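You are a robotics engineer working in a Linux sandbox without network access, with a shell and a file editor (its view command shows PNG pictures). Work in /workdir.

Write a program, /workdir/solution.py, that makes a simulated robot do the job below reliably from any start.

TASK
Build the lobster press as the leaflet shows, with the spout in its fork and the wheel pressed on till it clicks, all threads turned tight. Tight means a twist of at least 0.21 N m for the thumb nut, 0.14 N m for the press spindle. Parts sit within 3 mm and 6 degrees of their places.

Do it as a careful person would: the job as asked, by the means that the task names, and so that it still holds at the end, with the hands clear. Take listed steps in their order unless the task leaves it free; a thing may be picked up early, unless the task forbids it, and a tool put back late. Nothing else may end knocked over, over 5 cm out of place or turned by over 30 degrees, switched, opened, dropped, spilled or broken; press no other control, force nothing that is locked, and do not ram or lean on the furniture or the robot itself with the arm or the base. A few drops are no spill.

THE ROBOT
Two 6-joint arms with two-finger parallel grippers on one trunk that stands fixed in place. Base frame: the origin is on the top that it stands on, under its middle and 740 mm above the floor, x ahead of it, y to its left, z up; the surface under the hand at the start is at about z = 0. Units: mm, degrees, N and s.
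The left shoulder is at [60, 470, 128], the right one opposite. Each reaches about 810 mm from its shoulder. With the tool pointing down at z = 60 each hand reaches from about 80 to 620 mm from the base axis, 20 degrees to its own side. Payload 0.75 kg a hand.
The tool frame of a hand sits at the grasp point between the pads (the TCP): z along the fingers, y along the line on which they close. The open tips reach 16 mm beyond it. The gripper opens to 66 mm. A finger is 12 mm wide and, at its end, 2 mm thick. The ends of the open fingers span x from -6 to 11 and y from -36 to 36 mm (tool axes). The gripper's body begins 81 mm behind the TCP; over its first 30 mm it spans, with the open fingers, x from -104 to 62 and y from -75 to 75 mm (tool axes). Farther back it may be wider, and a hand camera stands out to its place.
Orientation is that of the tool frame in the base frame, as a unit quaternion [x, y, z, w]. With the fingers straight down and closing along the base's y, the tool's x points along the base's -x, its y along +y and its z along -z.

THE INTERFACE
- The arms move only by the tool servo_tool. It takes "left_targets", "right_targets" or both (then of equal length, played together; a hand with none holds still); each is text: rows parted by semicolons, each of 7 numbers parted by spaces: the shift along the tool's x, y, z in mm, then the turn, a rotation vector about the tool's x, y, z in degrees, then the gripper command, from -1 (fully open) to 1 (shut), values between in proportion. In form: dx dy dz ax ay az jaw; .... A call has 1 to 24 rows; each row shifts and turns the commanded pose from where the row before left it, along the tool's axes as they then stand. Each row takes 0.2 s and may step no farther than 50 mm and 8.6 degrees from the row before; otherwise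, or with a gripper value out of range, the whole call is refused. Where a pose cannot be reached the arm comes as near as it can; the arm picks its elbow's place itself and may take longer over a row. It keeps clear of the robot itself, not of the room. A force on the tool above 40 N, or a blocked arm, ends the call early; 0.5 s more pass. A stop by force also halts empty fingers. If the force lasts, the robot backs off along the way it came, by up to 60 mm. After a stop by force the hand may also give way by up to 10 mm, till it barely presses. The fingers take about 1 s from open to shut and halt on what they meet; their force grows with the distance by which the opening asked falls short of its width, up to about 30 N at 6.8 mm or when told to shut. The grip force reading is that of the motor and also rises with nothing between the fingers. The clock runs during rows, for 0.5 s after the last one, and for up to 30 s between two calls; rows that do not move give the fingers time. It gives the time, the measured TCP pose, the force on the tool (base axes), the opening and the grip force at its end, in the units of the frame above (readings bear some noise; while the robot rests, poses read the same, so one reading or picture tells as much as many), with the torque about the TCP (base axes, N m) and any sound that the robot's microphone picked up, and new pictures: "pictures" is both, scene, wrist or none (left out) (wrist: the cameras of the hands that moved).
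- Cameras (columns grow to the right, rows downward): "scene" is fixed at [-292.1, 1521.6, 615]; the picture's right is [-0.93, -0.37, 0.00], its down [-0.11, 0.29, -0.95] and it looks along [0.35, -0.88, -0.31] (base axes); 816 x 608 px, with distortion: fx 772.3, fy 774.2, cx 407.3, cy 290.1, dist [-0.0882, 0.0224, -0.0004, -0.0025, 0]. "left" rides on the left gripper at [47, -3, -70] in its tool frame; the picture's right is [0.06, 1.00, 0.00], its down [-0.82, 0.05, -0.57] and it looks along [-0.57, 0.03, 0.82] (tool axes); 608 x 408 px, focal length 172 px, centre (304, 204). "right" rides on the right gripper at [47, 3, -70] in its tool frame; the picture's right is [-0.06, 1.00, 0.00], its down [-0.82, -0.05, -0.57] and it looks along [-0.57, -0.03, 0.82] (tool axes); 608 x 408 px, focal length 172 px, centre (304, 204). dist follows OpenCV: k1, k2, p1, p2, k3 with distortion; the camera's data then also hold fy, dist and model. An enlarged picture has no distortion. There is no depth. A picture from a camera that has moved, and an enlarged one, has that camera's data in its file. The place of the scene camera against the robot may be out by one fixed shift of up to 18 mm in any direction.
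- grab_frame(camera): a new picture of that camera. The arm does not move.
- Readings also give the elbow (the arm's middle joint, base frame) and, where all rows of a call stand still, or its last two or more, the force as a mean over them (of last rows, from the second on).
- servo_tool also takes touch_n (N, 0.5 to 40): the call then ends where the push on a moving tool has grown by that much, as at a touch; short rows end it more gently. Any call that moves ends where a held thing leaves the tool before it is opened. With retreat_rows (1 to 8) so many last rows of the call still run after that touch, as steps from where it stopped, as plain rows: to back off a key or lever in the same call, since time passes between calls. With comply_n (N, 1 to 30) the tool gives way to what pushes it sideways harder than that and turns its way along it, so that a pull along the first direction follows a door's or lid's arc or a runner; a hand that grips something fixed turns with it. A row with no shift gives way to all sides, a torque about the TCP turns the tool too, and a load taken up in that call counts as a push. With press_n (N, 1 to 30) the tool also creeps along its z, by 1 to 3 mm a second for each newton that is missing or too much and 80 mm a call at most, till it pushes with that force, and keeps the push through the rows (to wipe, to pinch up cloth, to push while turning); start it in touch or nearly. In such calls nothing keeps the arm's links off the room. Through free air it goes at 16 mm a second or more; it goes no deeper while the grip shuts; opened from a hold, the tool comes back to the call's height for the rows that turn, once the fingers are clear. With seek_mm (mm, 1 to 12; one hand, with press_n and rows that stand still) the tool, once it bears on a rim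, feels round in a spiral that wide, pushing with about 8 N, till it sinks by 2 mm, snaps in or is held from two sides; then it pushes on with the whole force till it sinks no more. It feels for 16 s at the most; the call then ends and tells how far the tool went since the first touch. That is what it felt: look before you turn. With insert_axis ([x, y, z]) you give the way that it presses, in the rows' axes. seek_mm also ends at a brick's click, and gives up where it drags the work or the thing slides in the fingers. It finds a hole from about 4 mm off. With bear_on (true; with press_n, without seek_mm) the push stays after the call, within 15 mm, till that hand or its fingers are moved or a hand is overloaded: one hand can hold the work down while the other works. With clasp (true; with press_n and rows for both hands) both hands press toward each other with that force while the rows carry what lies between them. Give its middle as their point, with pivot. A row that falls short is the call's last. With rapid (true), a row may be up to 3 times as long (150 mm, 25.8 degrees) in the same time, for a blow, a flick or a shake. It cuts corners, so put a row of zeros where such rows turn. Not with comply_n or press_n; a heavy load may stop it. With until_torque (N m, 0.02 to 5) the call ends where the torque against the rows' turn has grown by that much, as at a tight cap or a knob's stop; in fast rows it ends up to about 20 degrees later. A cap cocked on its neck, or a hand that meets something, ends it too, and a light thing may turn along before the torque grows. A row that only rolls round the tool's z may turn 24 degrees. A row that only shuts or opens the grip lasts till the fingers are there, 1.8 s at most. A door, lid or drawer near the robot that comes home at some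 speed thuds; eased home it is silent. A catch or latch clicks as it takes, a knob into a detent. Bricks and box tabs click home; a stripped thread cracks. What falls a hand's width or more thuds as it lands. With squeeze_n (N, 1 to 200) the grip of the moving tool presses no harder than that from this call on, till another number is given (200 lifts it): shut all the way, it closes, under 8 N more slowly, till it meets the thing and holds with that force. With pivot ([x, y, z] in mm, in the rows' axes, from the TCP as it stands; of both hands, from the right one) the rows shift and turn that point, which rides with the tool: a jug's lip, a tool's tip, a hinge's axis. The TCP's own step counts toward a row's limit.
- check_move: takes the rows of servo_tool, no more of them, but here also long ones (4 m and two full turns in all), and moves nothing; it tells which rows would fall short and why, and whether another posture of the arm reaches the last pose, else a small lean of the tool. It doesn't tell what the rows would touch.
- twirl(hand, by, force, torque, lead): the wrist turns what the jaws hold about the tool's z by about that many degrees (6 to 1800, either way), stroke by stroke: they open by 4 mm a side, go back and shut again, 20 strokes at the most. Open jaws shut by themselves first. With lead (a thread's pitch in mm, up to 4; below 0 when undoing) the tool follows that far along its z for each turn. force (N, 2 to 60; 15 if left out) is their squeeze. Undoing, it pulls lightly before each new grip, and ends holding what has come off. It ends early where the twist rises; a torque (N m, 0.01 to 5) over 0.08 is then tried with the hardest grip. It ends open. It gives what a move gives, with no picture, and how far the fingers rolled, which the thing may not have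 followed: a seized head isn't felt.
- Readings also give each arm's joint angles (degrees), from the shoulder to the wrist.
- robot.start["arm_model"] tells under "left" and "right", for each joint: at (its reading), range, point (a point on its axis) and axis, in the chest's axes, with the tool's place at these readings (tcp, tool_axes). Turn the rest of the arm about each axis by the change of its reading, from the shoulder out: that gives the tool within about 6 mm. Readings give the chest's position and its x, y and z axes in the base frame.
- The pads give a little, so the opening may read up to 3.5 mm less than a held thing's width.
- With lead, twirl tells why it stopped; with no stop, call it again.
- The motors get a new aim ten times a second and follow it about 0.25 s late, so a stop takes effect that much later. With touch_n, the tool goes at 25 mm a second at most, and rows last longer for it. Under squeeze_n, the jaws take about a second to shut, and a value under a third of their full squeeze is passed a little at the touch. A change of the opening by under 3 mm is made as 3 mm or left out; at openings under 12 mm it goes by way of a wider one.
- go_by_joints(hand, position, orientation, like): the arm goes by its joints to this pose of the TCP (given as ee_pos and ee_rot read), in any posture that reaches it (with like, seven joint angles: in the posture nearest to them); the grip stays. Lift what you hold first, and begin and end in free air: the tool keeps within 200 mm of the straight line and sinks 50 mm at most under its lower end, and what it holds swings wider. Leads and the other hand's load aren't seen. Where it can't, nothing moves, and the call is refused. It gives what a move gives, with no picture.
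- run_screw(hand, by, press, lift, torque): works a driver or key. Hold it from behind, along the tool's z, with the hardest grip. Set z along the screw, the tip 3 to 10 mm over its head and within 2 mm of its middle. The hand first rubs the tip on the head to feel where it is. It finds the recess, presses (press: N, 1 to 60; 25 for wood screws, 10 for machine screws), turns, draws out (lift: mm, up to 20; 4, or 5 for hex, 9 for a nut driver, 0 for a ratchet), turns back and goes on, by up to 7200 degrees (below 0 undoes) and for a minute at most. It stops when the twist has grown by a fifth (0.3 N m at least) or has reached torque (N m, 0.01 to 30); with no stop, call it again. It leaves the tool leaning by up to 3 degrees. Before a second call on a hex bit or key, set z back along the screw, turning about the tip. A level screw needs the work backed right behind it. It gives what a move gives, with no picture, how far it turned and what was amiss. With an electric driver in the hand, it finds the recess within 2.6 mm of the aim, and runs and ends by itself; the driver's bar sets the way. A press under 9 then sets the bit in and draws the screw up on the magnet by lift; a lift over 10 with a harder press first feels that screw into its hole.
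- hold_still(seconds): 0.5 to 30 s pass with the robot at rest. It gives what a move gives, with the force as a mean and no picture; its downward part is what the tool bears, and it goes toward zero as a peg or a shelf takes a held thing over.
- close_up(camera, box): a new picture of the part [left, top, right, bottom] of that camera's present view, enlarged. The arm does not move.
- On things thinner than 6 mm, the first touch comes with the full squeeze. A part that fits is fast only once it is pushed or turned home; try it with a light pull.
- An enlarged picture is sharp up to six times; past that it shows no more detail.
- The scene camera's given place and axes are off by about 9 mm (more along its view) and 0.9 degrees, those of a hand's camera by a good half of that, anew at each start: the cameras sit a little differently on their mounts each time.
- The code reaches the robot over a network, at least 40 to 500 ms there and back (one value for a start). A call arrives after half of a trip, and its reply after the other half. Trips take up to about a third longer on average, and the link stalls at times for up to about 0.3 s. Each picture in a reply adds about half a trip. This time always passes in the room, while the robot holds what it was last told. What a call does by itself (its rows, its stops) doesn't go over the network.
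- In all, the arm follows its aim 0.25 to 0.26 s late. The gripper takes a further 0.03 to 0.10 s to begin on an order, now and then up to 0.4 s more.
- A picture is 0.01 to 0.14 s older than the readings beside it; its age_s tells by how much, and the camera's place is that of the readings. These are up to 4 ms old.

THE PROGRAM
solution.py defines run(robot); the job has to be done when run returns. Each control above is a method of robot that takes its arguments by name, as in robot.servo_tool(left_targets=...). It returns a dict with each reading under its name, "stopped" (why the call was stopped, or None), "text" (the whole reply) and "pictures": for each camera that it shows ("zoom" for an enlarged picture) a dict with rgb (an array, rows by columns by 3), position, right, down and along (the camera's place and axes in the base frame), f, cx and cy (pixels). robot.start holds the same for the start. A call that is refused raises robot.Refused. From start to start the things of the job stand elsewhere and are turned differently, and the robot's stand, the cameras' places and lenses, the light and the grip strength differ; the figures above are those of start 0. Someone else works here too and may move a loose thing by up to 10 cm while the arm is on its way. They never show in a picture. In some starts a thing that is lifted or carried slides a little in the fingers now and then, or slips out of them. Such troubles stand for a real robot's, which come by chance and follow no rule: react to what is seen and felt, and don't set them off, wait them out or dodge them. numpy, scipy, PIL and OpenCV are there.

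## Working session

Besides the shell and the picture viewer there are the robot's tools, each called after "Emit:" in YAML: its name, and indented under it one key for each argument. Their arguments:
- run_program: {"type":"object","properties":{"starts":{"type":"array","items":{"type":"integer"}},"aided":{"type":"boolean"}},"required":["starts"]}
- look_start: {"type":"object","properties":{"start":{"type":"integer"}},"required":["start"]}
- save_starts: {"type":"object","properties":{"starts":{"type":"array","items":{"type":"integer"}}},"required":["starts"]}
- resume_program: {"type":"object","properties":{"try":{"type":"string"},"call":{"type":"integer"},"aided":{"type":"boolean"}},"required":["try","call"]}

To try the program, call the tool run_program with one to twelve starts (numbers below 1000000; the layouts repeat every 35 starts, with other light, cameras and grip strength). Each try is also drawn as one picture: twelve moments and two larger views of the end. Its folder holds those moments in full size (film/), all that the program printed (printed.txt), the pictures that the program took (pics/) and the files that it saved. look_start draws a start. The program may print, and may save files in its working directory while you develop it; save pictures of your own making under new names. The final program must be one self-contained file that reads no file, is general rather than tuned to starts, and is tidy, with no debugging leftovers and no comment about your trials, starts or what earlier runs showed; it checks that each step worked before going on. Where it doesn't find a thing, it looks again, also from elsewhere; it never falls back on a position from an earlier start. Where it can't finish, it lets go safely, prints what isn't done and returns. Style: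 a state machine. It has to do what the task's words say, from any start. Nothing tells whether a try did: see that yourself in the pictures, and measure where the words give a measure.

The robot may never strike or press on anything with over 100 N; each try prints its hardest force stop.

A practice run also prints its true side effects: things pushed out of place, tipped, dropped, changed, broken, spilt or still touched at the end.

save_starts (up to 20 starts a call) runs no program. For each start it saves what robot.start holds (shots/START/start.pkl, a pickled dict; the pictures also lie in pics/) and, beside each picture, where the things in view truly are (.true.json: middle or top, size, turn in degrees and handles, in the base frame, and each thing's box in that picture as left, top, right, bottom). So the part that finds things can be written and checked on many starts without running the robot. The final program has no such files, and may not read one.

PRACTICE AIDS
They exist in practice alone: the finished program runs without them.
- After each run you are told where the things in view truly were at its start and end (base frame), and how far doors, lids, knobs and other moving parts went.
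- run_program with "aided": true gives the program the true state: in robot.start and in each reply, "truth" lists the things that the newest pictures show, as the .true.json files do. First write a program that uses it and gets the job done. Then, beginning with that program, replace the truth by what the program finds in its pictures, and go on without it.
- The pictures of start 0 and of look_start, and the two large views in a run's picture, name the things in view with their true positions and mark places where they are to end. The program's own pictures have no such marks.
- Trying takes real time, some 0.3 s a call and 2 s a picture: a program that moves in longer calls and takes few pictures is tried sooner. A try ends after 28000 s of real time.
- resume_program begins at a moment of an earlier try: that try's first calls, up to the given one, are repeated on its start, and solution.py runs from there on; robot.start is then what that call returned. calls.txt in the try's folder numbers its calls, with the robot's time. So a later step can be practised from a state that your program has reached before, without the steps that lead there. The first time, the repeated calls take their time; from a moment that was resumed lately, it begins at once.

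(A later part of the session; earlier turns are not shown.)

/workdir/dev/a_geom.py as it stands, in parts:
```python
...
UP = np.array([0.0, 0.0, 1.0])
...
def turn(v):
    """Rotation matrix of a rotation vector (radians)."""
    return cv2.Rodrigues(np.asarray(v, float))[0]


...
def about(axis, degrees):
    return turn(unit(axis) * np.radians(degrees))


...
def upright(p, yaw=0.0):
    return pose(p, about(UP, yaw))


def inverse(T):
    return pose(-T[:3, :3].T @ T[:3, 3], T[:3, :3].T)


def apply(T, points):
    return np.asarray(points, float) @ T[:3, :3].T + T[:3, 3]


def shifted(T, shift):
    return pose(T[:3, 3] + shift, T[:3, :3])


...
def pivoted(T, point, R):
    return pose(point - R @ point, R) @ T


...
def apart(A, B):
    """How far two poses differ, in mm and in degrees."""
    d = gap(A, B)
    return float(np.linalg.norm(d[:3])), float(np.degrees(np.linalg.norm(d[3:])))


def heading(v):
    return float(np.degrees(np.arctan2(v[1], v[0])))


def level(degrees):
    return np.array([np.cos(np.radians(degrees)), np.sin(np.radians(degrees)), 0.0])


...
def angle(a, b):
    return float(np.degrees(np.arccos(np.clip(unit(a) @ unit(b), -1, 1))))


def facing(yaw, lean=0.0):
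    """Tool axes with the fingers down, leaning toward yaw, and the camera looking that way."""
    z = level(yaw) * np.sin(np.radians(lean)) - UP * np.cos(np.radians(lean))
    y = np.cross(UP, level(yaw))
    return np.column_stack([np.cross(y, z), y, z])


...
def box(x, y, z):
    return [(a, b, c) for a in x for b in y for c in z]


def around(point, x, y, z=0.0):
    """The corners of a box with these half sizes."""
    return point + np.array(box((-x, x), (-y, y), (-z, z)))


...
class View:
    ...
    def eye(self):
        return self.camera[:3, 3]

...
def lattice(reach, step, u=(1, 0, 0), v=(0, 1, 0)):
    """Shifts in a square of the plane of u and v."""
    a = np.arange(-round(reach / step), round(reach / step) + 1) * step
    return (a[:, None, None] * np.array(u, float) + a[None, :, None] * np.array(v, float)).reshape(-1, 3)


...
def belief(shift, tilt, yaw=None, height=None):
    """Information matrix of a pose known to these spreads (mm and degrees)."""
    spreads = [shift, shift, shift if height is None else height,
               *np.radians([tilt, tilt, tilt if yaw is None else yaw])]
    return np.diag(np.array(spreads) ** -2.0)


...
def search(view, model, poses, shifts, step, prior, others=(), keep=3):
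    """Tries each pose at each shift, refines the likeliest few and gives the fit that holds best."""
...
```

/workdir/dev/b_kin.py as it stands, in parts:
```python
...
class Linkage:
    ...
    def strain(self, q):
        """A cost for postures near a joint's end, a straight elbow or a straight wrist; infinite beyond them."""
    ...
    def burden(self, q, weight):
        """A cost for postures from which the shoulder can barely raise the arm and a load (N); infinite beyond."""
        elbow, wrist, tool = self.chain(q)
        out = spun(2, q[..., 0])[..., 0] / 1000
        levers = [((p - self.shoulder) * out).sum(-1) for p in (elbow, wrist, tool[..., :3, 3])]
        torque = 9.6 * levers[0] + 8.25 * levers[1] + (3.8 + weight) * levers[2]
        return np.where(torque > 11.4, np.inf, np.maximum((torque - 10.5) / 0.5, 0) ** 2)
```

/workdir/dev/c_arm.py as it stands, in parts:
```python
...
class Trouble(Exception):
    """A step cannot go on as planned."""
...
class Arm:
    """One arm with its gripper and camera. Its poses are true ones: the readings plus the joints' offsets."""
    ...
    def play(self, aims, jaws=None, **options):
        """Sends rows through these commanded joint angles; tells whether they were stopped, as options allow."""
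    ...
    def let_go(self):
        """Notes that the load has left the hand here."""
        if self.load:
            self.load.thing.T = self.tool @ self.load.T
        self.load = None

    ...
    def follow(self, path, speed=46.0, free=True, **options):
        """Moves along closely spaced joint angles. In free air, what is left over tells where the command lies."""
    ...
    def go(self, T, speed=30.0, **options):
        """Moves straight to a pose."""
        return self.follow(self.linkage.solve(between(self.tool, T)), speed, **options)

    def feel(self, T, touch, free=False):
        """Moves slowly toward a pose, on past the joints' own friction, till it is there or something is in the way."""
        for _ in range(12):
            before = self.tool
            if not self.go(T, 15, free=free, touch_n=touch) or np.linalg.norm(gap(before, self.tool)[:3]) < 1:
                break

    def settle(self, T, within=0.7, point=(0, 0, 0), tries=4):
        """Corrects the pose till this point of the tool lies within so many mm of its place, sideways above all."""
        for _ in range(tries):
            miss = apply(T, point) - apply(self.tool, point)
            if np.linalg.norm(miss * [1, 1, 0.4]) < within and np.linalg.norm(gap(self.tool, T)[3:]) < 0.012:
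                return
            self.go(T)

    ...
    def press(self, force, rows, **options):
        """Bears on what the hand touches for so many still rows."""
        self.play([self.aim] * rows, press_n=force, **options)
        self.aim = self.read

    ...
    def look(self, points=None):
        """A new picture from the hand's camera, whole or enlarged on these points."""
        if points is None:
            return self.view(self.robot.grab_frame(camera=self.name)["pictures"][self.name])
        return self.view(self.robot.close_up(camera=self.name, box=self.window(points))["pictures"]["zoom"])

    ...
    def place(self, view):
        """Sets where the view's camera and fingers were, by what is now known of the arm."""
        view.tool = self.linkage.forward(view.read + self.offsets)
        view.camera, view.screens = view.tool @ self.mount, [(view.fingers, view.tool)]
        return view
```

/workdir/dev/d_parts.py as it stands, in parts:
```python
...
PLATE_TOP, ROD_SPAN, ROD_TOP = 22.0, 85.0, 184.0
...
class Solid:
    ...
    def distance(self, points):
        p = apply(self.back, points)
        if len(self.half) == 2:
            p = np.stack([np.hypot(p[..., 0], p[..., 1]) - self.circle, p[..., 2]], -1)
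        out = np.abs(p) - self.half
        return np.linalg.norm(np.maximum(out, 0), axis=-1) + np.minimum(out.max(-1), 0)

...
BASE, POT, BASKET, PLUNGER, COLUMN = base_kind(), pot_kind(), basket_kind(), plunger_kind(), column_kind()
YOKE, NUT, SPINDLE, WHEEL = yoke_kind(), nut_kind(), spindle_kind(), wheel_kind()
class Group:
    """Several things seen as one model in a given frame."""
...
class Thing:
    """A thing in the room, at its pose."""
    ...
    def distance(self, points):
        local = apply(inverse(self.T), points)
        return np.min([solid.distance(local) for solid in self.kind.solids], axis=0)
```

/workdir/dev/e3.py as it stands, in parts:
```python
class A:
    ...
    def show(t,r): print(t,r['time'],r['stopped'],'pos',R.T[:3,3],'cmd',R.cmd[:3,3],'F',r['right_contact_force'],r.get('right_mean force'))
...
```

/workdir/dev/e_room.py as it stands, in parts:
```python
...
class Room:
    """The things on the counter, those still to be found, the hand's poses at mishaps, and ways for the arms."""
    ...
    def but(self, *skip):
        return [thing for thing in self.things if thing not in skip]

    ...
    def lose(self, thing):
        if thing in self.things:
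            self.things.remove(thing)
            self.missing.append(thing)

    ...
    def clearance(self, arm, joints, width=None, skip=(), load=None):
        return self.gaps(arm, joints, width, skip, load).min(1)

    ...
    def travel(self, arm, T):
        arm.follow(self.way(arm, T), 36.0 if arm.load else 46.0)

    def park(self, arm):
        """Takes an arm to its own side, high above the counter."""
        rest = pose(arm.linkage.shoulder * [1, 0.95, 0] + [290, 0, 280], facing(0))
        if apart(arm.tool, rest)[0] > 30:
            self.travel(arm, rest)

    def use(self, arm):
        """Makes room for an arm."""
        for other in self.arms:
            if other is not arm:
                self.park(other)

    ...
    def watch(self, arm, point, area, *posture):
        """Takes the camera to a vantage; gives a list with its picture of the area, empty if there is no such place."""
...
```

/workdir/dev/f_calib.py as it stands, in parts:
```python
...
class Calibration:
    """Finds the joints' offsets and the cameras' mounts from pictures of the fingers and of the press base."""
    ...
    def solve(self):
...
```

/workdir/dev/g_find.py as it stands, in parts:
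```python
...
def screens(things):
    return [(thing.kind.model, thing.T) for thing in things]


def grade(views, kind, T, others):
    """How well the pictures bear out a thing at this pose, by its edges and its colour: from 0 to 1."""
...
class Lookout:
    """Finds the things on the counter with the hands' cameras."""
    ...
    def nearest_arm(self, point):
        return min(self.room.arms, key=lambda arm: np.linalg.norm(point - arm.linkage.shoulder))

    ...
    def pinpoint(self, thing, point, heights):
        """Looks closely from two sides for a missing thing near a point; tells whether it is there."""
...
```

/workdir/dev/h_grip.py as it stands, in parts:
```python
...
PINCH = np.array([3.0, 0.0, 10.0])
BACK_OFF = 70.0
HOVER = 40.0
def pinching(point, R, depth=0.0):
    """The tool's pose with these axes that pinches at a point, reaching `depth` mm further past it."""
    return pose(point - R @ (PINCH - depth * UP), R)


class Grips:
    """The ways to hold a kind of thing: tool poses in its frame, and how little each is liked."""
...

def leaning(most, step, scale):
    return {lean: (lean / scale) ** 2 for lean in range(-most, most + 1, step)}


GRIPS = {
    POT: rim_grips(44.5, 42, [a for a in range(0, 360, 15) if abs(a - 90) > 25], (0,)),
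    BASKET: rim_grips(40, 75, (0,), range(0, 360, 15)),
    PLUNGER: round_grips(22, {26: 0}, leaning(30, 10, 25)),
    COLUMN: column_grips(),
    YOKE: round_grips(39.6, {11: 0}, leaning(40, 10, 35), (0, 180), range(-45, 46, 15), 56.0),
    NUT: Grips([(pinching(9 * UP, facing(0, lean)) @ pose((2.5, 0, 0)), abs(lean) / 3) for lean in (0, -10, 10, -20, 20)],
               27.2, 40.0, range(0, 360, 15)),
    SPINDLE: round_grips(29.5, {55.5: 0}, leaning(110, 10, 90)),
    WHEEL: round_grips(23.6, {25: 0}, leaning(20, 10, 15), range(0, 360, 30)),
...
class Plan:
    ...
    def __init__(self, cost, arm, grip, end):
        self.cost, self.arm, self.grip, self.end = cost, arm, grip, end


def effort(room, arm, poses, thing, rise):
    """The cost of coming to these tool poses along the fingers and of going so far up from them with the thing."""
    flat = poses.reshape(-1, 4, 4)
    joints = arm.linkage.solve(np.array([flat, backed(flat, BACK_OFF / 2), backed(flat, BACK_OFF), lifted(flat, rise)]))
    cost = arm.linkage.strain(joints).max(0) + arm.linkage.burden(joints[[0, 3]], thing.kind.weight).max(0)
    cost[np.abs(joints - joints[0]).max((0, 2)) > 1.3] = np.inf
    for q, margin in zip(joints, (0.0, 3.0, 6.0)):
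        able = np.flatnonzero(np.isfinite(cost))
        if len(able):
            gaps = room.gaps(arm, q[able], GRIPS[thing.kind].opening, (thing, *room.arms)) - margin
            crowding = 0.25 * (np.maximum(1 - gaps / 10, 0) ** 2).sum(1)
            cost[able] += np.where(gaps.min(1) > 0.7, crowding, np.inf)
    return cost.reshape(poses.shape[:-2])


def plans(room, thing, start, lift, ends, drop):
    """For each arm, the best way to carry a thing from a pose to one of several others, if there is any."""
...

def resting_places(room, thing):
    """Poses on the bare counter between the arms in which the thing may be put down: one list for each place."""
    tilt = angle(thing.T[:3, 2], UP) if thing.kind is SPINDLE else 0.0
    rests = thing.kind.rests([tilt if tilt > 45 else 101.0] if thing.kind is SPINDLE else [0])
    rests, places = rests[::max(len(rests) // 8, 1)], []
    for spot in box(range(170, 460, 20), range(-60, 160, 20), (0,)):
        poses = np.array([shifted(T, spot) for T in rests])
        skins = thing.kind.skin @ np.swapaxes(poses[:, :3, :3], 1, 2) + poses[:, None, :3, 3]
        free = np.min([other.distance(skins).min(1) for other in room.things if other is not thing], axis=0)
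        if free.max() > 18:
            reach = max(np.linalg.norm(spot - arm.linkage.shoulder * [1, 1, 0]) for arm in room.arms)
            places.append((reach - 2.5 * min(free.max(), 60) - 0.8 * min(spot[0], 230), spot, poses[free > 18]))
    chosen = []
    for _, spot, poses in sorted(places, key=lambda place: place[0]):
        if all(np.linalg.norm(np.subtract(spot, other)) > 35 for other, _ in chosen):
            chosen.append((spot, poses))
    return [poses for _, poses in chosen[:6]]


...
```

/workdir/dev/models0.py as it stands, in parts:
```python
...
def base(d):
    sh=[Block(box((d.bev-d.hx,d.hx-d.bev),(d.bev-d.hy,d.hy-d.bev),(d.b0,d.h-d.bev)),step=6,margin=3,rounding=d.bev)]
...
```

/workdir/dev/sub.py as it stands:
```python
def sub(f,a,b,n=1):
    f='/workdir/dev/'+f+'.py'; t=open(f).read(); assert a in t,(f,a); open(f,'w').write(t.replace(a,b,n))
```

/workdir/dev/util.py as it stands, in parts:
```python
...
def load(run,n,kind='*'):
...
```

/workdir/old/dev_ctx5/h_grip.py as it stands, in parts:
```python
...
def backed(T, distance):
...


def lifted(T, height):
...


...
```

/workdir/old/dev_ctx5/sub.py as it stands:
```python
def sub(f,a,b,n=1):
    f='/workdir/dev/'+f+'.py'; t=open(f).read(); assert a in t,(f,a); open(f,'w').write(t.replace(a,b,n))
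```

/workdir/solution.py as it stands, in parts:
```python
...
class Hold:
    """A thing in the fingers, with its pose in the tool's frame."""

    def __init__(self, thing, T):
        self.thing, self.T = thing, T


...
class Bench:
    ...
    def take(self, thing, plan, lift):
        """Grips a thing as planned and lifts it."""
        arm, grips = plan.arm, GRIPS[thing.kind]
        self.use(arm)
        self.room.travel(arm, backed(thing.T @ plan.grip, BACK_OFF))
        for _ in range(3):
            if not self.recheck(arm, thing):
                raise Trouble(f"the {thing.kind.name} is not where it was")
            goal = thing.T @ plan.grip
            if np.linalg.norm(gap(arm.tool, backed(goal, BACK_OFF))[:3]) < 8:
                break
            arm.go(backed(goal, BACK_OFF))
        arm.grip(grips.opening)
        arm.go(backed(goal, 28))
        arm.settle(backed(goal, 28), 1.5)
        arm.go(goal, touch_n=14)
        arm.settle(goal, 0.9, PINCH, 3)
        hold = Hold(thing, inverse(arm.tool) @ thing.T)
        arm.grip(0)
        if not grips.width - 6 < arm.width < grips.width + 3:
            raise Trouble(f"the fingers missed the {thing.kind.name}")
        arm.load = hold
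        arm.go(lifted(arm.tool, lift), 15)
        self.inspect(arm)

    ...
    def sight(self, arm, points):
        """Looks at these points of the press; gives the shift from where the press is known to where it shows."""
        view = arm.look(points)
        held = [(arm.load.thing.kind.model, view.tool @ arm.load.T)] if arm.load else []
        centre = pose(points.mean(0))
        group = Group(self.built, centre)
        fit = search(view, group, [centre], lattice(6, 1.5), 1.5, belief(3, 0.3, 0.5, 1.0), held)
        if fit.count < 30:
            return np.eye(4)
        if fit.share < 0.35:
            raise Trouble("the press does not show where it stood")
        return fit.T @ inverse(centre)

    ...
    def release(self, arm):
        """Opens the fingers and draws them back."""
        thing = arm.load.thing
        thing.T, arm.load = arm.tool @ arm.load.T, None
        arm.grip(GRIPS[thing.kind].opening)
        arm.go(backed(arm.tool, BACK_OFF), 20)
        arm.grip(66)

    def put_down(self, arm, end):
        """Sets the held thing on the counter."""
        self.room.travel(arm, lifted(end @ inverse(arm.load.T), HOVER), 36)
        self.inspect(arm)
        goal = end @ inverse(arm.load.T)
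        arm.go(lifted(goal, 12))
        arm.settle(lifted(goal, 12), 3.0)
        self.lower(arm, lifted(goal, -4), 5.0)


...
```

```bash
cd /workdir; python3 - <<'P'
import sys; sys.path.insert(0,'/workdir/dev')
from sub import sub
sub('h_grip','''def leaning(most, step, scale):''','''def nut_grips():
    """From above, or from the side for a nut that has fallen over."""
    leans = {0: 0, 10: 2, 20: 5, 60: 8, 75: 7, 90: 7}
    options = [(pinching(9 * UP, facing(0, side * lean)) @ pose((2.5, 0, 0)), cost)
               for lean, cost in leans.items() for side in {1, -1 if lean else 1}]
    return Grips(options, 27.2, 40.0, range(0, 360, 15))


def leaning(most, step, scale):''')
sub('h_grip','''    NUT: Grips([(pinching(9 * UP, facing(0, lean)) @ pose((2.5, 0, 0)), abs(lean) / 3) for lean in (0, -10, 10, -20, 20)],
               27.2, 40.0, range(0, 360, 15)),
''','''    NUT: nut_grips(),
''')
sub('h_grip','''    for q, margin in zip(joints''','''    for T in room.mishaps:
        cost += 2.0 * (((flat[:, :3, :3] * T[:3, :3]).sum((1, 2)) > 2.85) & (np.abs(flat - T)[:, :2, 3].max(1) < 40))
    for q, margin in zip(joints''')
t=open('/workdir/dev/h_grip.py').read()
i=t.index('def resting_places')
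t=t[:i]+'''def best_end(room, arm, ends, drop):
    """Of these poses for the thing in a hand, the one that is easiest to reach as it is held, if there is any."""
    goals = (np.array(ends)[:, None] @ GRIPS[arm.load.thing.kind].turns).reshape(-1, 4, 4)
    costs = effort(room, arm, goals @ inverse(arm.load.T), arm.load.thing, drop + HOVER)
    return goals[costs.argmin()] if np.isfinite(costs.min()) else None


def resting_places(room, thing):
    """Poses on the bare counter between the arms in which the thing may be put down: one list for each place."""
    rests = thing.kind.rests([90 if thing.kind is SPINDLE else 0])
    if thing.kind is POT:
        rests = [upright((0, 0, 0), yaw) @ rests[0] for yaw in range(0, 360, 45)]
    rests, places = rests[::max(len(rests) // 8, 1)], []
    for spot in box(range(150, 460, 20), range(-60, 160, 20), (0,)):
        poses = np.array([shifted(T, spot) for T in rests])
        skins = thing.kind.skin @ np.swapaxes(poses[:, :3, :3], 1, 2) + poses[:, None, :3, 3]
        free = np.min([other.distance(skins).min(1) for other in room.but(thing)], axis=0)
        if free.max() > 18:
            reach = max(np.linalg.norm(spot - arm.linkage.shoulder * [1, 1, 0]) for arm in room.arms)
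            places.append((reach - 2.5 * min(free.max(), 60) - 0.8 * min(spot[0], 230), spot, poses[free > 18]))
    chosen = []
    for _, spot, poses in sorted(places, key=lambda place: place[0]):
        if all(np.linalg.norm(np.subtract(spot, other)) > 35 for other, _ in chosen):
            chosen.append((spot, poses))
    return [poses for _, poses in chosen[:6]]


def route(room, thing, lift, seats, drop, detour):
    """The cost and plan of a thing's next leg: to a seat, or to the counter if that saves more than `detour`."""
    options = [(plan.cost, plan) for plan in plans(room, thing, thing.T, lift, seats, drop)]
    for poses in resting_places(room, thing) if not options or options[0][0] > detour + 1.5 else ():
        for first in plans(room, thing, thing.T, lift, poses, 0)[:1]:
            first.direct = False
            for second in plans(room, thing, first.end, 25, seats, drop)[:1]:
                options.append((max(first.cost, second.cost) + detour, first))
    return min(options, key=lambda option: option[0], default=(np.inf, None))
'''
t=t.replace('''        self.cost, self.arm, self.grip, self.end = cost, arm, grip, end
''','''        self.cost, self.arm, self.grip, self.end, self.direct = cost, arm, grip, end, True
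''')
open('/workdir/dev/h_grip.py','w').write(t)
P
cat > dev/i_work.py <<'P'
from h_grip import *


# ------------------------------------------------------------------ taking and setting down

STACKED = (POT, BASKET, PLUNGER)


class Hold:
    """A thing in the fingers, with its pose in the tool's frame."""

    def __init__(self, thing, T):
        self.thing, self.T = thing, T


class Bench:
    """The press as far as it is built, and the hands' work on it."""

    def __init__(self, room, base):
        self.room, self.base, self.built = room, base, [base]

    def recheck(self, arm, thing):
        """Looks closely at a thing where it is thought to lie, and corrects its pose."""
        view, kind, others = arm.look(thing.surroundings), thing.kind, self.room.but(thing)
        start, prior, floor = thing.T, belief(8, 4, 6, 3), self.room.floor(thing.T[:3, 3])
        if kind in (*STACKED, COLUMN, NUT) and thing.tilt < 6 and start[2, 3] < floor + 8:
            start, prior = upright((*start[:2, 3], floor), heading(start[:3, 0])), belief(8, 0.3, 6, 0.8)
        yaws = (-6, 0, 6) if kind in (POT, YOKE, WHEEL) or thing.tilt > 45 else (0,)
        poses = [pivoted(start, thing.middle, about(UP, yaw)) for yaw in yaws]
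        fit = search(view, kind.model, poses, lattice(12, 1.5), 1.5, prior, screens(others))
        if grade([view], kind, fit.T, others) < 0.25:
            raise Trouble(f"the {kind.name} is not where it was")
        thing.T = fit.T

    def reach_for(self, thing, plan):
        """Brings the open hand before a thing; tells whether that lies as the plan has it."""
        arm, planned = plan.arm, thing.T
        self.room.use(arm)
        self.room.travel(arm, backed(thing.T @ plan.grip, BACK_OFF))
        self.recheck(arm, thing)
        shift, degrees = apart(planned @ plan.grip, thing.T @ plan.grip)
        if shift > 11 or degrees > 12:
            return False
        if apart(arm.tool, backed(thing.T @ plan.grip, BACK_OFF))[0] > 8:
            arm.go(backed(thing.T @ plan.grip, BACK_OFF))
            self.recheck(arm, thing)
        return True

    def take(self, thing, plan, lift):
        """Grips a thing as planned and lifts it."""
        arm, goal, name = plan.arm, thing.T @ plan.grip, thing.kind.name
        arm.grip(GRIPS[thing.kind].opening)
        arm.go(backed(goal, 32))
        arm.settle(backed(goal, 32), 1.5)
        arm.feel(goal, 12, free=True)
        if apart(arm.tool, goal)[0] > 5:
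            raise Trouble(f"the fingers met something on their way to the {name}")
        arm.settle(goal, 0.9, PINCH, 3)
        hold = Hold(thing, inverse(arm.tool) @ thing.T)
        arm.grip(0)
        if not GRIPS[thing.kind].fits(arm.width):
            raise Trouble(f"the fingers missed the {name}")
        arm.load, clear = hold, lifted(arm.tool, lift)
        arm.feel(clear, 20, free=True)
        if arm.tool[2, 3] < clear[2, 3] - 12:
            raise Trouble(f"the {name} is stuck")
        self.inspect(arm)

    def find_in_hand(self, arm, others=()):
        """Finds how the held thing sits in the fingers; gives the share of its edges that show."""
        hold, kind = arm.load, arm.load.thing.kind
        hold.thing.T = arm.tool @ hold.T
        view, best = arm.look(hold.thing.surroundings), None
        for reach, rolls, tips in ((4, range(-6, 7, 3), range(-8, 9, 4)), (15, (-5, 0, 5), range(-35, 36, 5))):
            end_on = kind is NUT and angle(hold.T[:3, 2], -UP) < 30
            turns = [np.eye(3)] if end_on else [turn(np.radians([a, b, 0])) for a in rolls for b in tips]
            poses = [view.tool @ pivoted(hold.T, PINCH, R) for R in turns]
            step = max(1.0, reach / 8)
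            fit = search(view, kind.model, poses, lattice(reach, step, view.tool[:3, 0], view.tool[:3, 2]), 1.5 * step,
                         belief(3, 0.5 if end_on else 4), screens(others))
            if best is None or fit.share > best.share + 0.1:
                best = fit
            if best.share > 0.6:
                break
        if best.share > 0.4:
            hold.T, hold.thing.T = inverse(view.tool) @ best.T, best.T
        return best.share

    def inspect(self, arm):
        if not GRIPS[arm.load.thing.kind].fits(arm.width) or self.find_in_hand(arm) <= 0.4:
            raise Trouble(f"the {arm.load.thing.kind.name} does not show in the fingers")

    def register(self, view, point, thing, guides):
        """The shift from where the press is known to where the picture shows it, about a point."""
        centre = pose(point)
        hiding = screens([thing, *(other for other in self.built if other not in guides)])
        fit = search(view, Group(guides, centre), [centre], lattice(6, 1.5), 1.5, belief(2, 0.1, 0.5, 0.7), hiding)
        if fit.count < 35:
            return np.eye(4)
        if fit.share < 0.35:
            raise Trouble("the press does not show where it stood")
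        return fit.T @ inverse(centre)

    def guides(self, everything=False):
        """The parts of the press to go by; those stacked in the middle have some play."""
        return [thing for thing in self.built if everything or thing.kind not in STACKED]

    def sight(self, arm, end, drop):
        """Looks at the place where the held thing is to enter; gives the hand's pose for its end, as seen."""
        hold, kind = arm.load, arm.load.thing.kind
        hover = lifted(end @ inverse(hold.T), drop + HOVER)
        if kind is COLUMN:
            ahead, side = level(heading(hover[:3, 2])), hover[:3, 1] * [1, 1, 0]
            beside = [shifted(hover, -20 * UP - 22 * ahead + 26 * s * side) for s in (-1, 1)]
            joints = arm.linkage.solve(np.array(beside))
            cost = arm.linkage.strain(joints) + arm.linkage.burden(joints, kind.weight)
            cost += [0 if self.room.margin(arm, q[None]) > 8 else np.inf for q in joints]
            hover = beside[cost.argmin()] if np.isfinite(cost.min()) else hover
        arm.settle(hover, 4.0)
        mouth = apply(lifted(end, drop), kind.corners * [1, 1, 0] + around(0, 24, 24, 24))
        view = arm.look(mouth)
        hold.thing.T = view.tool @ hold.T
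        return self.register(view, mouth.mean(0), hold.thing, self.guides(kind in STACKED)) @ end @ inverse(hold.T)

    def lower(self, arm, goal, drop):
        """Lets the held thing down from over its opening; gives how far above its goal the hand has ended."""
        def left():
            return arm.tool[2, 3] - goal[2, 3]

        for height, touch in ((drop - 9, 9), (4, 15)):
            if 2 < height < left() - 2:
                arm.feel(lifted(goal, height), touch)
                if left() > height + 3.5:
                    return left()
        if arm.load.thing.kind in STACKED:
            arm.settle(lifted(goal, 4), 0.7, arm.load.T[:3, 3], 3)
        arm.feel(lifted(goal, -3), 8)
        return left()

    def insert(self, arm, end, drop):
        """Lowers the held thing from over its place onto its seat, `drop` mm from where it begins to enter."""
        hold, kind = arm.load, arm.load.thing.kind
        goal = self.sight(arm, end, drop)
        seat, origin = goal @ hold.T, hold.T[:3, 3]
        arm.go(lifted(goal, drop + 7))
        arm.settle(lifted(goal, drop + 7), 0.6, origin, 6)
        left = self.lower(arm, goal, drop)
        if left > min(3.0, 0.35 * drop):
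            arm.press(8, 3, seek_mm=6, insert_axis=[float(v) for v in -arm.tool[2, :3]])
            goal = shifted(goal, (apply(arm.tool, origin) - apply(goal, origin)) * [1, 1, 0])
            left = self.lower(arm, goal, drop)
        if left > 3.0:
            raise Trouble(f"the {kind.name} does not go down onto its seat")
        if kind in (*STACKED, COLUMN, YOKE) and self.find_in_hand(arm, self.built) > 0.55:
            if hold.thing.T[2, 3] > seat[2, 3] + 4.5 or hold.thing.tilt > 5:
                raise Trouble(f"the {kind.name} has given way in the fingers")

    def press_home(self, arm):
        """Presses the held thing down till it clicks."""
        for force in (20, 26, 30, 30):
            if not arm.clicks:
                arm.press(force, 8)
        if not arm.clicks:
            raise Trouble(f"the {arm.load.thing.kind.name} does not click")

    def put_down(self, arm, end):
        """Sets the held thing on the counter."""
        self.room.travel(arm, lifted(end @ inverse(arm.load.T), HOVER))
        self.find_in_hand(arm)
        goal = end @ inverse(arm.load.T)
        arm.go(lifted(goal, 12))
        arm.settle(lifted(goal, 12), 3.0)
        arm.feel(lifted(goal, -7), 5)
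        self.release(arm)

    def release(self, arm):
        """Opens the fingers and draws them back."""
        opening = GRIPS[arm.load.thing.kind].opening
        arm.let_go()
        arm.grip(opening)
        arm.go(backed(arm.tool, BACK_OFF), 20)
        arm.grip(66)

    def retreat(self, arm):
        """Draws a hand out of a tight place: up with what it still holds, or else open and back along its fingers."""
        while arm.load and GRIPS[arm.load.thing.kind].fits(arm.width):
            thing, height = arm.load.thing, arm.tool[2, 3]
            thing.T = arm.tool @ arm.load.T
            if min(thing.bounds[0][2], *(other.distance(thing.skin).min() for other in self.room.but(thing))) > 14:
                return
            arm.feel(lifted(arm.tool, 25), 16)
            if arm.tool[2, 3] < height + 5:
                break
        arm.let_go()
        if arm.jaw > -1:
            if arm.jaw == 1:
                arm.grip(min(arm.width + 16, 66))
            arm.feel(backed(arm.tool, 55), 20)
            arm.grip(66)

    def shows_seated(self, view, thing):
        """Tells whether the picture has the thing where it belongs on the press."""
        seat = self.register(view, thing.middle, thing, self.guides()) @ thing.T
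        fit = search(view, thing.kind.model, [seat], lattice(5, 1), 1.5, belief(3, 1, 3, 0.7), screens(self.built))
        shift, degrees = apart(seat, fit.T)
        return shift < 3 and degrees < 5 and grade([view], thing.kind, fit.T, self.built) > 0.25

    def follow_press(self, arm):
        """Looks with an empty hand whether the press still stands where it stood, and where it has gone if not."""
        group, point = Group(self.guides(), self.base.T), self.base.T[:3, 3] + 60 * UP
        stack = screens(thing for thing in self.built if thing.kind in STACKED)
        for reach, yaw in ((12, 0), (112, 45), (112, -45)):
            poses = [self.base.T @ upright((0, 0, 0), a) for a in range(-reach // 3, reach // 3 + 1, 4)]
            for view in self.room.watch(arm, point, around(point, 110 + reach, 110 + reach), 380, yaw, 25):
                step = 3 if reach < 20 else 8
                fit = search(view, group, poses, lattice(reach, step), step, belief(12, 0.1, 5, 0.7),
                             stack if reach < 20 else (), keep=6)
                if fit.share > 0.45 and fit.count > 100:
                    if max(apart(self.base.T, fit.T)) > 2:
                        move = upright(fit.T[:3, 3] * [1, 1, 0], heading(fit.T[:3, 0])) @ inverse(self.base.T)
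                        for thing in self.built:
                            thing.T = move @ thing.T
                    return
        raise Trouble("the press is nowhere to be seen")
P
cat > dev/j_screw.py <<'P'
from i_work import *


# ------------------------------------------------------------------ threads

class Thread:
    """A screwed part's pitch, travel and height of grip (mm); the twist that will do and that aimed at (N m)."""

    def __init__(self, pitch, travel, grip, enough, twist):
        self.pitch, self.travel, self.grip, self.enough, self.twist = pitch, travel, grip, enough, twist


THREADS = {NUT: Thread(1.5, 9.0, 13.0, 0.27, 0.33), SPINDLE: Thread(4.0, 12.0, 60.0, 0.2, 0.25)}
NOTCH = 4
ROUND = np.array([upright((0, 0, 0), -a) for a in range(0, 720, NOTCH)])


class Screwing:
    """A screwed part on its way down its thread, and the strokes of a hand that turns it clockwise.

    A hand's place is given by its grip (its pose in the part's frame) and a heading round the part's axis.
    """

    def __init__(self, room, thing):
        self.room, self.thing, self.thread, self.turned = room, thing, THREADS[thing.kind], 0.0
        self.arm, self.grip, self.axis, self.at = None, None, None, 0.0

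    def left(self, further=0.0):
        """How far the part has yet to sink, now or after a further turn."""
        return max(self.thread.travel - self.thread.pitch * (self.turned + further) / 360, 0.0)

    def pose(self, heading, further=0.0):
        return lifted(self.axis, self.left(further) - self.thread.travel) @ upright((0, 0, 0), -heading) @ self.grip

    @property
    def twist(self):
        along = self.arm.tool[:3, 2]
        return float(self.arm.torque @ along / along[2])

    def arcs(self, arm, grip):
        """For each heading of a grip, how far the hand can turn clockwise from there."""
        poses = self.axis @ ROUND @ grip
        joints = arm.linkage.solve(np.array([poses, lifted(poses, -self.thread.travel)]))
        able = arm.linkage.strain(joints).max(0) + arm.linkage.burden(joints[0], 0) < 0.5
        skip = (self.thing, *self.room.arms)
        able &= self.room.clearance(arm, joints[0], GRIPS[self.thing.kind].opening, skip) > 0.5
        able = able[1:] & able[:-1] & (np.abs(np.diff(joints[0], axis=0)).max(1) < 0.35)
        spans = np.zeros(len(ROUND))
        for k in np.flatnonzero(able)[::-1]:
            spans[k] = spans[k + 1] + NOTCH
        return spans

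    def longest_strokes(self):
        """The arm, grip, and first and last heading of the strokes that are longest for the least lean."""
        options = [(np.inf, None)]
        for arm in self.room.arms:
            for lean in (0, -8, 8, -15, 15, -22, 22, -28, 28):
                grip = pinching(self.thread.grip * UP, facing(0, lean)) @ pose((2.5, 0, 0))
                spans = self.arcs(arm, grip)
                first, span = NOTCH * spans.argmax(), spans.max()
                if span > 30:
                    entry = backed(self.axis @ upright((0, 0, 0), -first - span / 2) @ grip, 45)
                    cost = 200 / span + abs(lean) / 15 + arm.linkage.strain(arm.linkage.solve(entry))
                    options.append((cost, (arm, grip, first, first + span)))
        strokes = min(options, key=lambda option: option[0])[1]
        if strokes is None:
            raise Trouble(f"neither hand can turn the {self.thing.kind.name}")
        return strokes

    def swing(self, to, **options):
        """Moves the hand round the axis to a heading, with the part if it is shut; tells whether it was stopped."""
        shut = self.arm.jaw == 1
        headings = np.linspace(self.at, to, int(abs(to - self.at) / 3) + 2)[1:]
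        poses = np.array([self.pose(a, shut * (a - self.at)) for a in headings])
        stopped = self.arm.follow(self.arm.linkage.solve(poses), free=not shut, **options)
        if stopped:
            to = headings[np.argmin([apart(T, self.arm.tool)[1] for T in poses])]
        self.turned, self.at = self.turned + shut * (to - self.at), to
        if shut:
            self.centre()
        return stopped

    def centre(self):
        """Shut fingers hold the axis midway between them."""
        tool = self.arm.tool
        across = tool[:3, 1] * [1, 1, 0]
        self.axis = shifted(self.axis, across * (across @ (tool[:3, 3] - self.pose(self.at)[:3, 3])))

    def start(self, arm, seat):
        """Turns the part onto its thread with the hand that has brought it, if that can roll, and lets go."""
        self.arm, self.axis = arm, upright((*(arm.tool @ arm.load.T)[:2, 3], seat[2, 3]))
        self.grip, self.at, span = inverse(self.axis) @ arm.tool, 0.0, 0.0
        if angle(arm.tool[:3, 2], -UP) < 30:
            span = self.arcs(arm, self.grip)[0]
        if span > 8:
            self.swing(span, until_torque=0.13)
        arm.let_go()
        arm.grip(GRIPS[self.thing.kind].opening)
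        self.withdraw(0.0)

    def withdraw(self, heading):
        if abs(heading - self.at) > 1:
            self.swing(heading, until_torque=0.2)
        self.arm.go(backed(self.arm.tool, 45), 20)
        self.arm.grip(66)

    def regrip(self, heading):
        grips, name = GRIPS[self.thing.kind], self.thing.kind.name
        if self.arm.jaw == 1:
            self.arm.grip(grips.opening)
        if self.swing(heading, until_torque=0.2):
            raise Trouble(f"the open fingers met something beside the {name}")
        self.arm.settle(self.pose(heading), 1.0, PINCH, 3)
        self.arm.grip(0)
        if not grips.fits(self.arm.width):
            raise Trouble(f"the fingers missed the {name}")
        self.centre()

    def nip(self, last):
        """Turns on in small steps while the part resists; gives the greatest twist."""
        peak = 0.0
        for step in range(22):
            if peak > self.thread.twist or self.at > last - 3 or (step > 9 and peak < 0.12):
                break
            self.swing(self.at + 3)
            peak = max(peak, self.twist)
        return peak

    def tighten(self, seat):
        """Turns the part from its seat on the thread till it resists with enough twist in two grips running."""
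        self.axis = seat
        self.arm, self.grip, first, last = self.longest_strokes()
        self.at = (first + last) / 2
        self.room.use(self.arm)
        self.room.travel(self.arm, backed(self.pose(self.at), 45))
        self.arm.grip(GRIPS[self.thing.kind].opening)
        self.arm.settle(backed(self.pose(self.at), 45), 1.5)
        self.arm.feel(self.pose(self.at), 12, free=True)
        if apart(self.arm.tool, self.pose(self.at))[0] > 5:
            raise Trouble(f"the fingers met something on their way to the {self.thing.kind.name}")
        snug, firm, limit = self.left() < 0.5, 0, self.turned + 360 * (self.left() / self.thread.pitch + 3)
        while firm < 2:
            if self.turned > limit:
                raise Trouble(f"the {self.thing.kind.name} does not come tight")
            self.regrip(first)
            if snug or self.swing(last, until_torque=0.13) or self.twist > 0.12:
                peak = self.nip(last)
                snug, firm = peak > 0.12 or self.at > last - 3, (firm + 1) * (peak > self.thread.enough)
        self.arm.grip(GRIPS[self.thing.kind].opening)
        self.withdraw((first + last) / 2)
P
cat > dev/k_job.py <<'P'
from j_screw import *


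# ------------------------------------------------------------------ the job

class Step:
    """A part's turn in the leaflet: where it comes to rest on the base, how far it slides down to there once it has
    entered, and how far it has to be lifted from where it lay."""

    def __init__(self, kind, height, drop, lift, places=(0,)):
        self.kind, self.drop, self.lift = kind, drop, lift
        self.seats = [pose((x, 0, height)) for x in places]


RODS = (-ROD_SPAN, ROD_SPAN)
STEPS = [Step(POT, 22, 12, 40), Step(BASKET, 26, 58, 30), Step(PLUNGER, 90, 20, 30),
         *[Step(COLUMN, 22, 162, 50, RODS)] * 2, Step(YOKE, 157, 27, 30),
         *[Step(NUT, 180, 4, 25, RODS)] * 2, Step(SPINDLE, 145, 34, 35), Step(WHEEL, 199, 14, 30)]


class Job:
    """The state machine: each state does one thing, checks it and gives the next state; None ends the job."""

    PATIENCE = 9

    def __init__(self, robot):
        self.robot = robot
        self.room = Room([Arm(robot, name) for name in ("left", "right")])
        self.bench = Bench(self.room, Thing(BASE, np.eye(4)))
        self.lookout = Lookout(self.room)
        self.steps, self.unsorted, self.failures = list(STEPS), [], 0
        self.begin_step()

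    def begin_step(self):
        self.thing = self.arm = self.plan = self.seat = self.screwing = None
        self.failures, self.detours, self.doubts, self.fast = 0, 0, 0, False
        self.room.mishaps = []
        for arm in self.room.arms:
            arm.clicks = 0

    @property
    def step(self):
        return self.steps[0]

    def free_seats(self):
        taken = [thing.T[:2, 3] for thing in self.bench.built if thing.kind is self.step.kind]
        seats = [self.bench.base.T @ seat for seat in self.step.seats]
        return [seat for seat in seats if all(np.linalg.norm(seat[:2, 3] - place) > 20 for place in taken)]

    def nearest_seat(self, point):
        return min(self.free_seats(), key=lambda seat: np.linalg.norm(seat[:2, 3] - point[:2]))

    def on_press(self, thing):
        offset = thing.T[:3, 3] - self.nearest_seat(thing.middle)[:3, 3]
        return np.hypot(*offset[:2]) < 45 and offset[2] > -20

    def run(self):
        state = self.calibrate
        while state:
            try:
                state = state()
            except (Trouble, self.robot.Refused) as trouble:
                print(f"{state.__name__}: {trouble}")
                state = self.after_trouble(state)

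    def after_trouble(self, state):
        self.failures += 1
        if state == self.finish:
            return self.finish if self.failures < self.PATIENCE + 3 else None
        if state == self.give_up:
            return self.finish
        if self.failures > self.PATIENCE:
            return self.give_up
        if state in (self.calibrate, self.survey, self.pick_out, self.review):
            return state
        if self.arm:
            self.room.mishaps.append(self.arm.tool)
        return self.recover

    def calibrate(self):
        self.bench.base.T = upright((300, 70 + (0, 0, -170, 170)[self.failures % 4], 0))
        Calibration(self.room, self.bench.base).run()
        self.room.things.append(self.bench.base)
        return self.survey

    def survey(self):
        self.unsorted = self.lookout.survey((0, 25, -25)[self.failures % 3])
        return self.pick_out

    def pick_out(self):
        while self.unsorted:
            self.lookout.pick_out(*self.unsorted.pop(0))
        self.begin_step()
        return self.choose

    def choose(self):
        """Plans the next leg of a part of this step's kind."""
        if any(thing.kind is self.step.kind for thing in self.room.missing):
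            return self.find
        loose = [thing for thing in self.room.but(*self.bench.built) if thing.kind is self.step.kind]
        routes = [route(self.room, thing, self.lift(thing), self.free_seats(), self.step.drop, 2.5 + 5 * self.detours)
                  for thing in loose]
        (_, self.plan), self.thing = min(zip(routes, loose), key=lambda option: option[0][0])
        if self.plan is None:
            raise Trouble(f"neither hand can get at the {self.step.kind.name}")
        self.arm = self.plan.arm
        return self.take

    def lift(self, thing):
        return self.step.drop + 20 if self.on_press(thing) else self.step.lift

    def find(self):
        """Looks for a missing part, on its seat first if it was last seen near there."""
        step = self.step
        self.thing = thing = next(thing for thing in self.room.missing if thing.kind is step.kind)
        seat = self.nearest_seat(thing.middle)
        if self.on_press(thing):
            sunk = THREADS[step.kind].travel - self.screwing.left() if self.screwing else 0
            self.lookout.pinpoint(thing, apply(seat, step.kind.middle), seat[2, 3] + np.array([-sunk, 10]))
        if thing in self.room.missing:
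            self.lookout.find(thing, self.bench.base)
        offset = thing.T[:3, 3] - seat[:3, 3]
        if np.hypot(*offset[:2]) > 5 or not -15 < offset[2] < 4 or thing.tilt > 7:
            self.screwing = None
            return self.choose
        if step.kind in THREADS:
            self.screwing = self.screwing or Screwing(self.room, thing)
            self.seat = self.seat if self.seat is not None and apart(self.seat, seat)[0] < 20 else seat
            return self.tighten
        self.seat, self.arm = seat, self.lookout.nearest_arm(thing.middle)
        return self.choose if self.doubts or (step.kind is WHEEL and not self.fast) else self.check

    def take(self):
        if not self.bench.reach_for(self.thing, self.plan):
            self.failures += 0.5
            return self.choose if self.failures <= self.PATIENCE else self.give_up
        self.bench.take(self.thing, self.plan, self.lift(self.thing))
        return self.carry if self.plan.direct else self.set_down

    def carry(self):
        """Takes the held part to its seat and lowers it there."""
        arm, drop = self.arm, self.step.drop
        for _ in range(3):
            shift, degrees = apart(inverse(arm.load.T), self.plan.grip)
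            if shift > 5 or degrees > 7 or self.room.mishaps:
                self.plan.grip, self.plan.end = inverse(arm.load.T), best_end(self.room, arm, self.free_seats(), drop)
            if self.plan.end is None:
                return self.set_down
            hover = lifted(self.plan.end @ inverse(arm.load.T), drop + HOVER)
            self.room.use(arm)
            self.room.travel(arm, hover)
            self.bench.inspect(arm)
            if apart(hover, lifted(self.plan.end @ inverse(arm.load.T), drop + HOVER)) < (8, 8):
                break
        self.seat = self.nearest_seat(self.plan.end[:3, 3])
        self.bench.insert(arm, self.plan.end, drop)
        return self.fasten

    def set_down(self):
        """Puts the held part on the counter, to be taken anew."""
        end = None if self.plan.direct else self.plan.end
        for poses in resting_places(self.room, self.thing) if end is None else ():
            end = best_end(self.room, self.arm, poses, 0) if end is None else end
        if end is None:
            raise Trouble(f"there is no place to put the {self.thing.kind.name} down")
        self.room.use(self.arm)
        self.bench.put_down(self.arm, end)
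        self.detours += 1
        return self.choose

    def fasten(self):
        """Presses the wheel home or starts a thread, and lets go."""
        if self.step.kind in THREADS:
            self.screwing = Screwing(self.room, self.thing)
            self.screwing.start(self.arm, self.seat)
            return self.tighten
        if self.step.kind is WHEEL:
            self.bench.press_home(self.arm)
            self.fast = True
        self.bench.release(self.arm)
        return self.check

    def tighten(self):
        self.thing.T = self.seat
        try:
            self.screwing.tighten(self.seat)
        finally:
            self.arm = self.screwing.arm
        self.fast = self.screwing.left() < 1.5
        self.seat = lifted(self.seat, -self.screwing.thread.travel)
        return self.check

    def check(self):
        """Takes a part as built if it is felt to be fast, or shows on its seat from one of two sides."""
        thing, bench = self.thing, self.bench
        thing.T = self.seat
        if not (self.fast or bench.shows_seated(self.arm.look(thing.surroundings), thing) or any(
                bench.shows_seated(view, thing)
                for view in self.room.watch(self.arm, thing.middle, around(thing.middle, 110, 110), 270, 30, 25))):
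            self.doubts += 1
            raise Trouble(f"the {thing.kind.name} does not show on its seat")
        bench.built.append(thing)
        self.steps.pop(0)
        self.begin_step()
        return self.choose if self.steps else self.review

    def recover(self):
        """Frees the hand and looks where the press is; a part that the hand no longer holds is searched for."""
        arm = self.arm or self.lookout.nearest_arm(self.bench.base.middle)
        self.bench.retreat(arm)
        if self.thing and not arm.load:
            self.room.lose(self.thing)
        if self.bench.base.distance(arm.tool[:3, 3] * [1, 1, 0]) < 100:
            self.bench.follow_press(next(other for other in (arm, *self.room.arms) if not other.load))
        if arm.load:
            arm.load.mishaps += 1
            return self.carry if self.plan.direct and arm.load.mishaps < 3 else self.set_down
        return self.choose

    def review(self):
        self.bench.follow_press(self.lookout.nearest_arm(self.bench.base.middle))
        print("The press is built.")
        return self.finish

    def give_up(self):
        print("Not done:", ", ".join(step.kind.name for step in self.steps) or "the last look at the press")
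        if self.arm:
            self.bench.retreat(self.arm)
            if self.arm.load:
                self.set_down()
        return self.finish

    def finish(self):
        """Takes both hands clear, and empty."""
        for arm in sorted(self.room.arms, key=lambda arm: arm is not self.arm):
            if arm.load:
                arm.feel(lifted(arm.tool, -arm.tool[2, 3]), 6)
                arm.let_go()
                self.bench.retreat(arm)
            self.room.park(arm)


def run(robot):
    Job(robot).run()
P
python3 - <<'P'
import sys; sys.path.insert(0,'/workdir/dev')
from sub import sub
sub('i_work','''    """A thing in the fingers, with its pose in the tool's frame."""

    def __init__(self, thing, T):
        self.thing, self.T = thing, T
''','''    """A thing in the fingers, its pose in the tool's frame, and how often it has come to grief in this grip."""

    def __init__(self, thing, T):
        self.thing, self.T, self.mishaps = thing, T, 0
''')
sub('h_grip','''for yaw in turns])
''','''for yaw in turns])

    def fits(self, width):
        """Tells whether fingers that are shut to this width have the thing between them."""
        return max(self.width - 5, 0.8) < width < self.width + 3
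''')
sub('d_parts','''    @property
    def bounds(self):''','''    @property
    def surroundings(self):
        return self.middle + (self.skin - self.middle) * (1.15 + 8 / self.kind.size)

    @property
    def bounds(self):''')
P
python3 -c "
import sys; sys.path.insert(0,'/workdir/dev'); import k_job"; python3 -m pyflakes --version
```

```text
python3.13: No module named pyflakes
```

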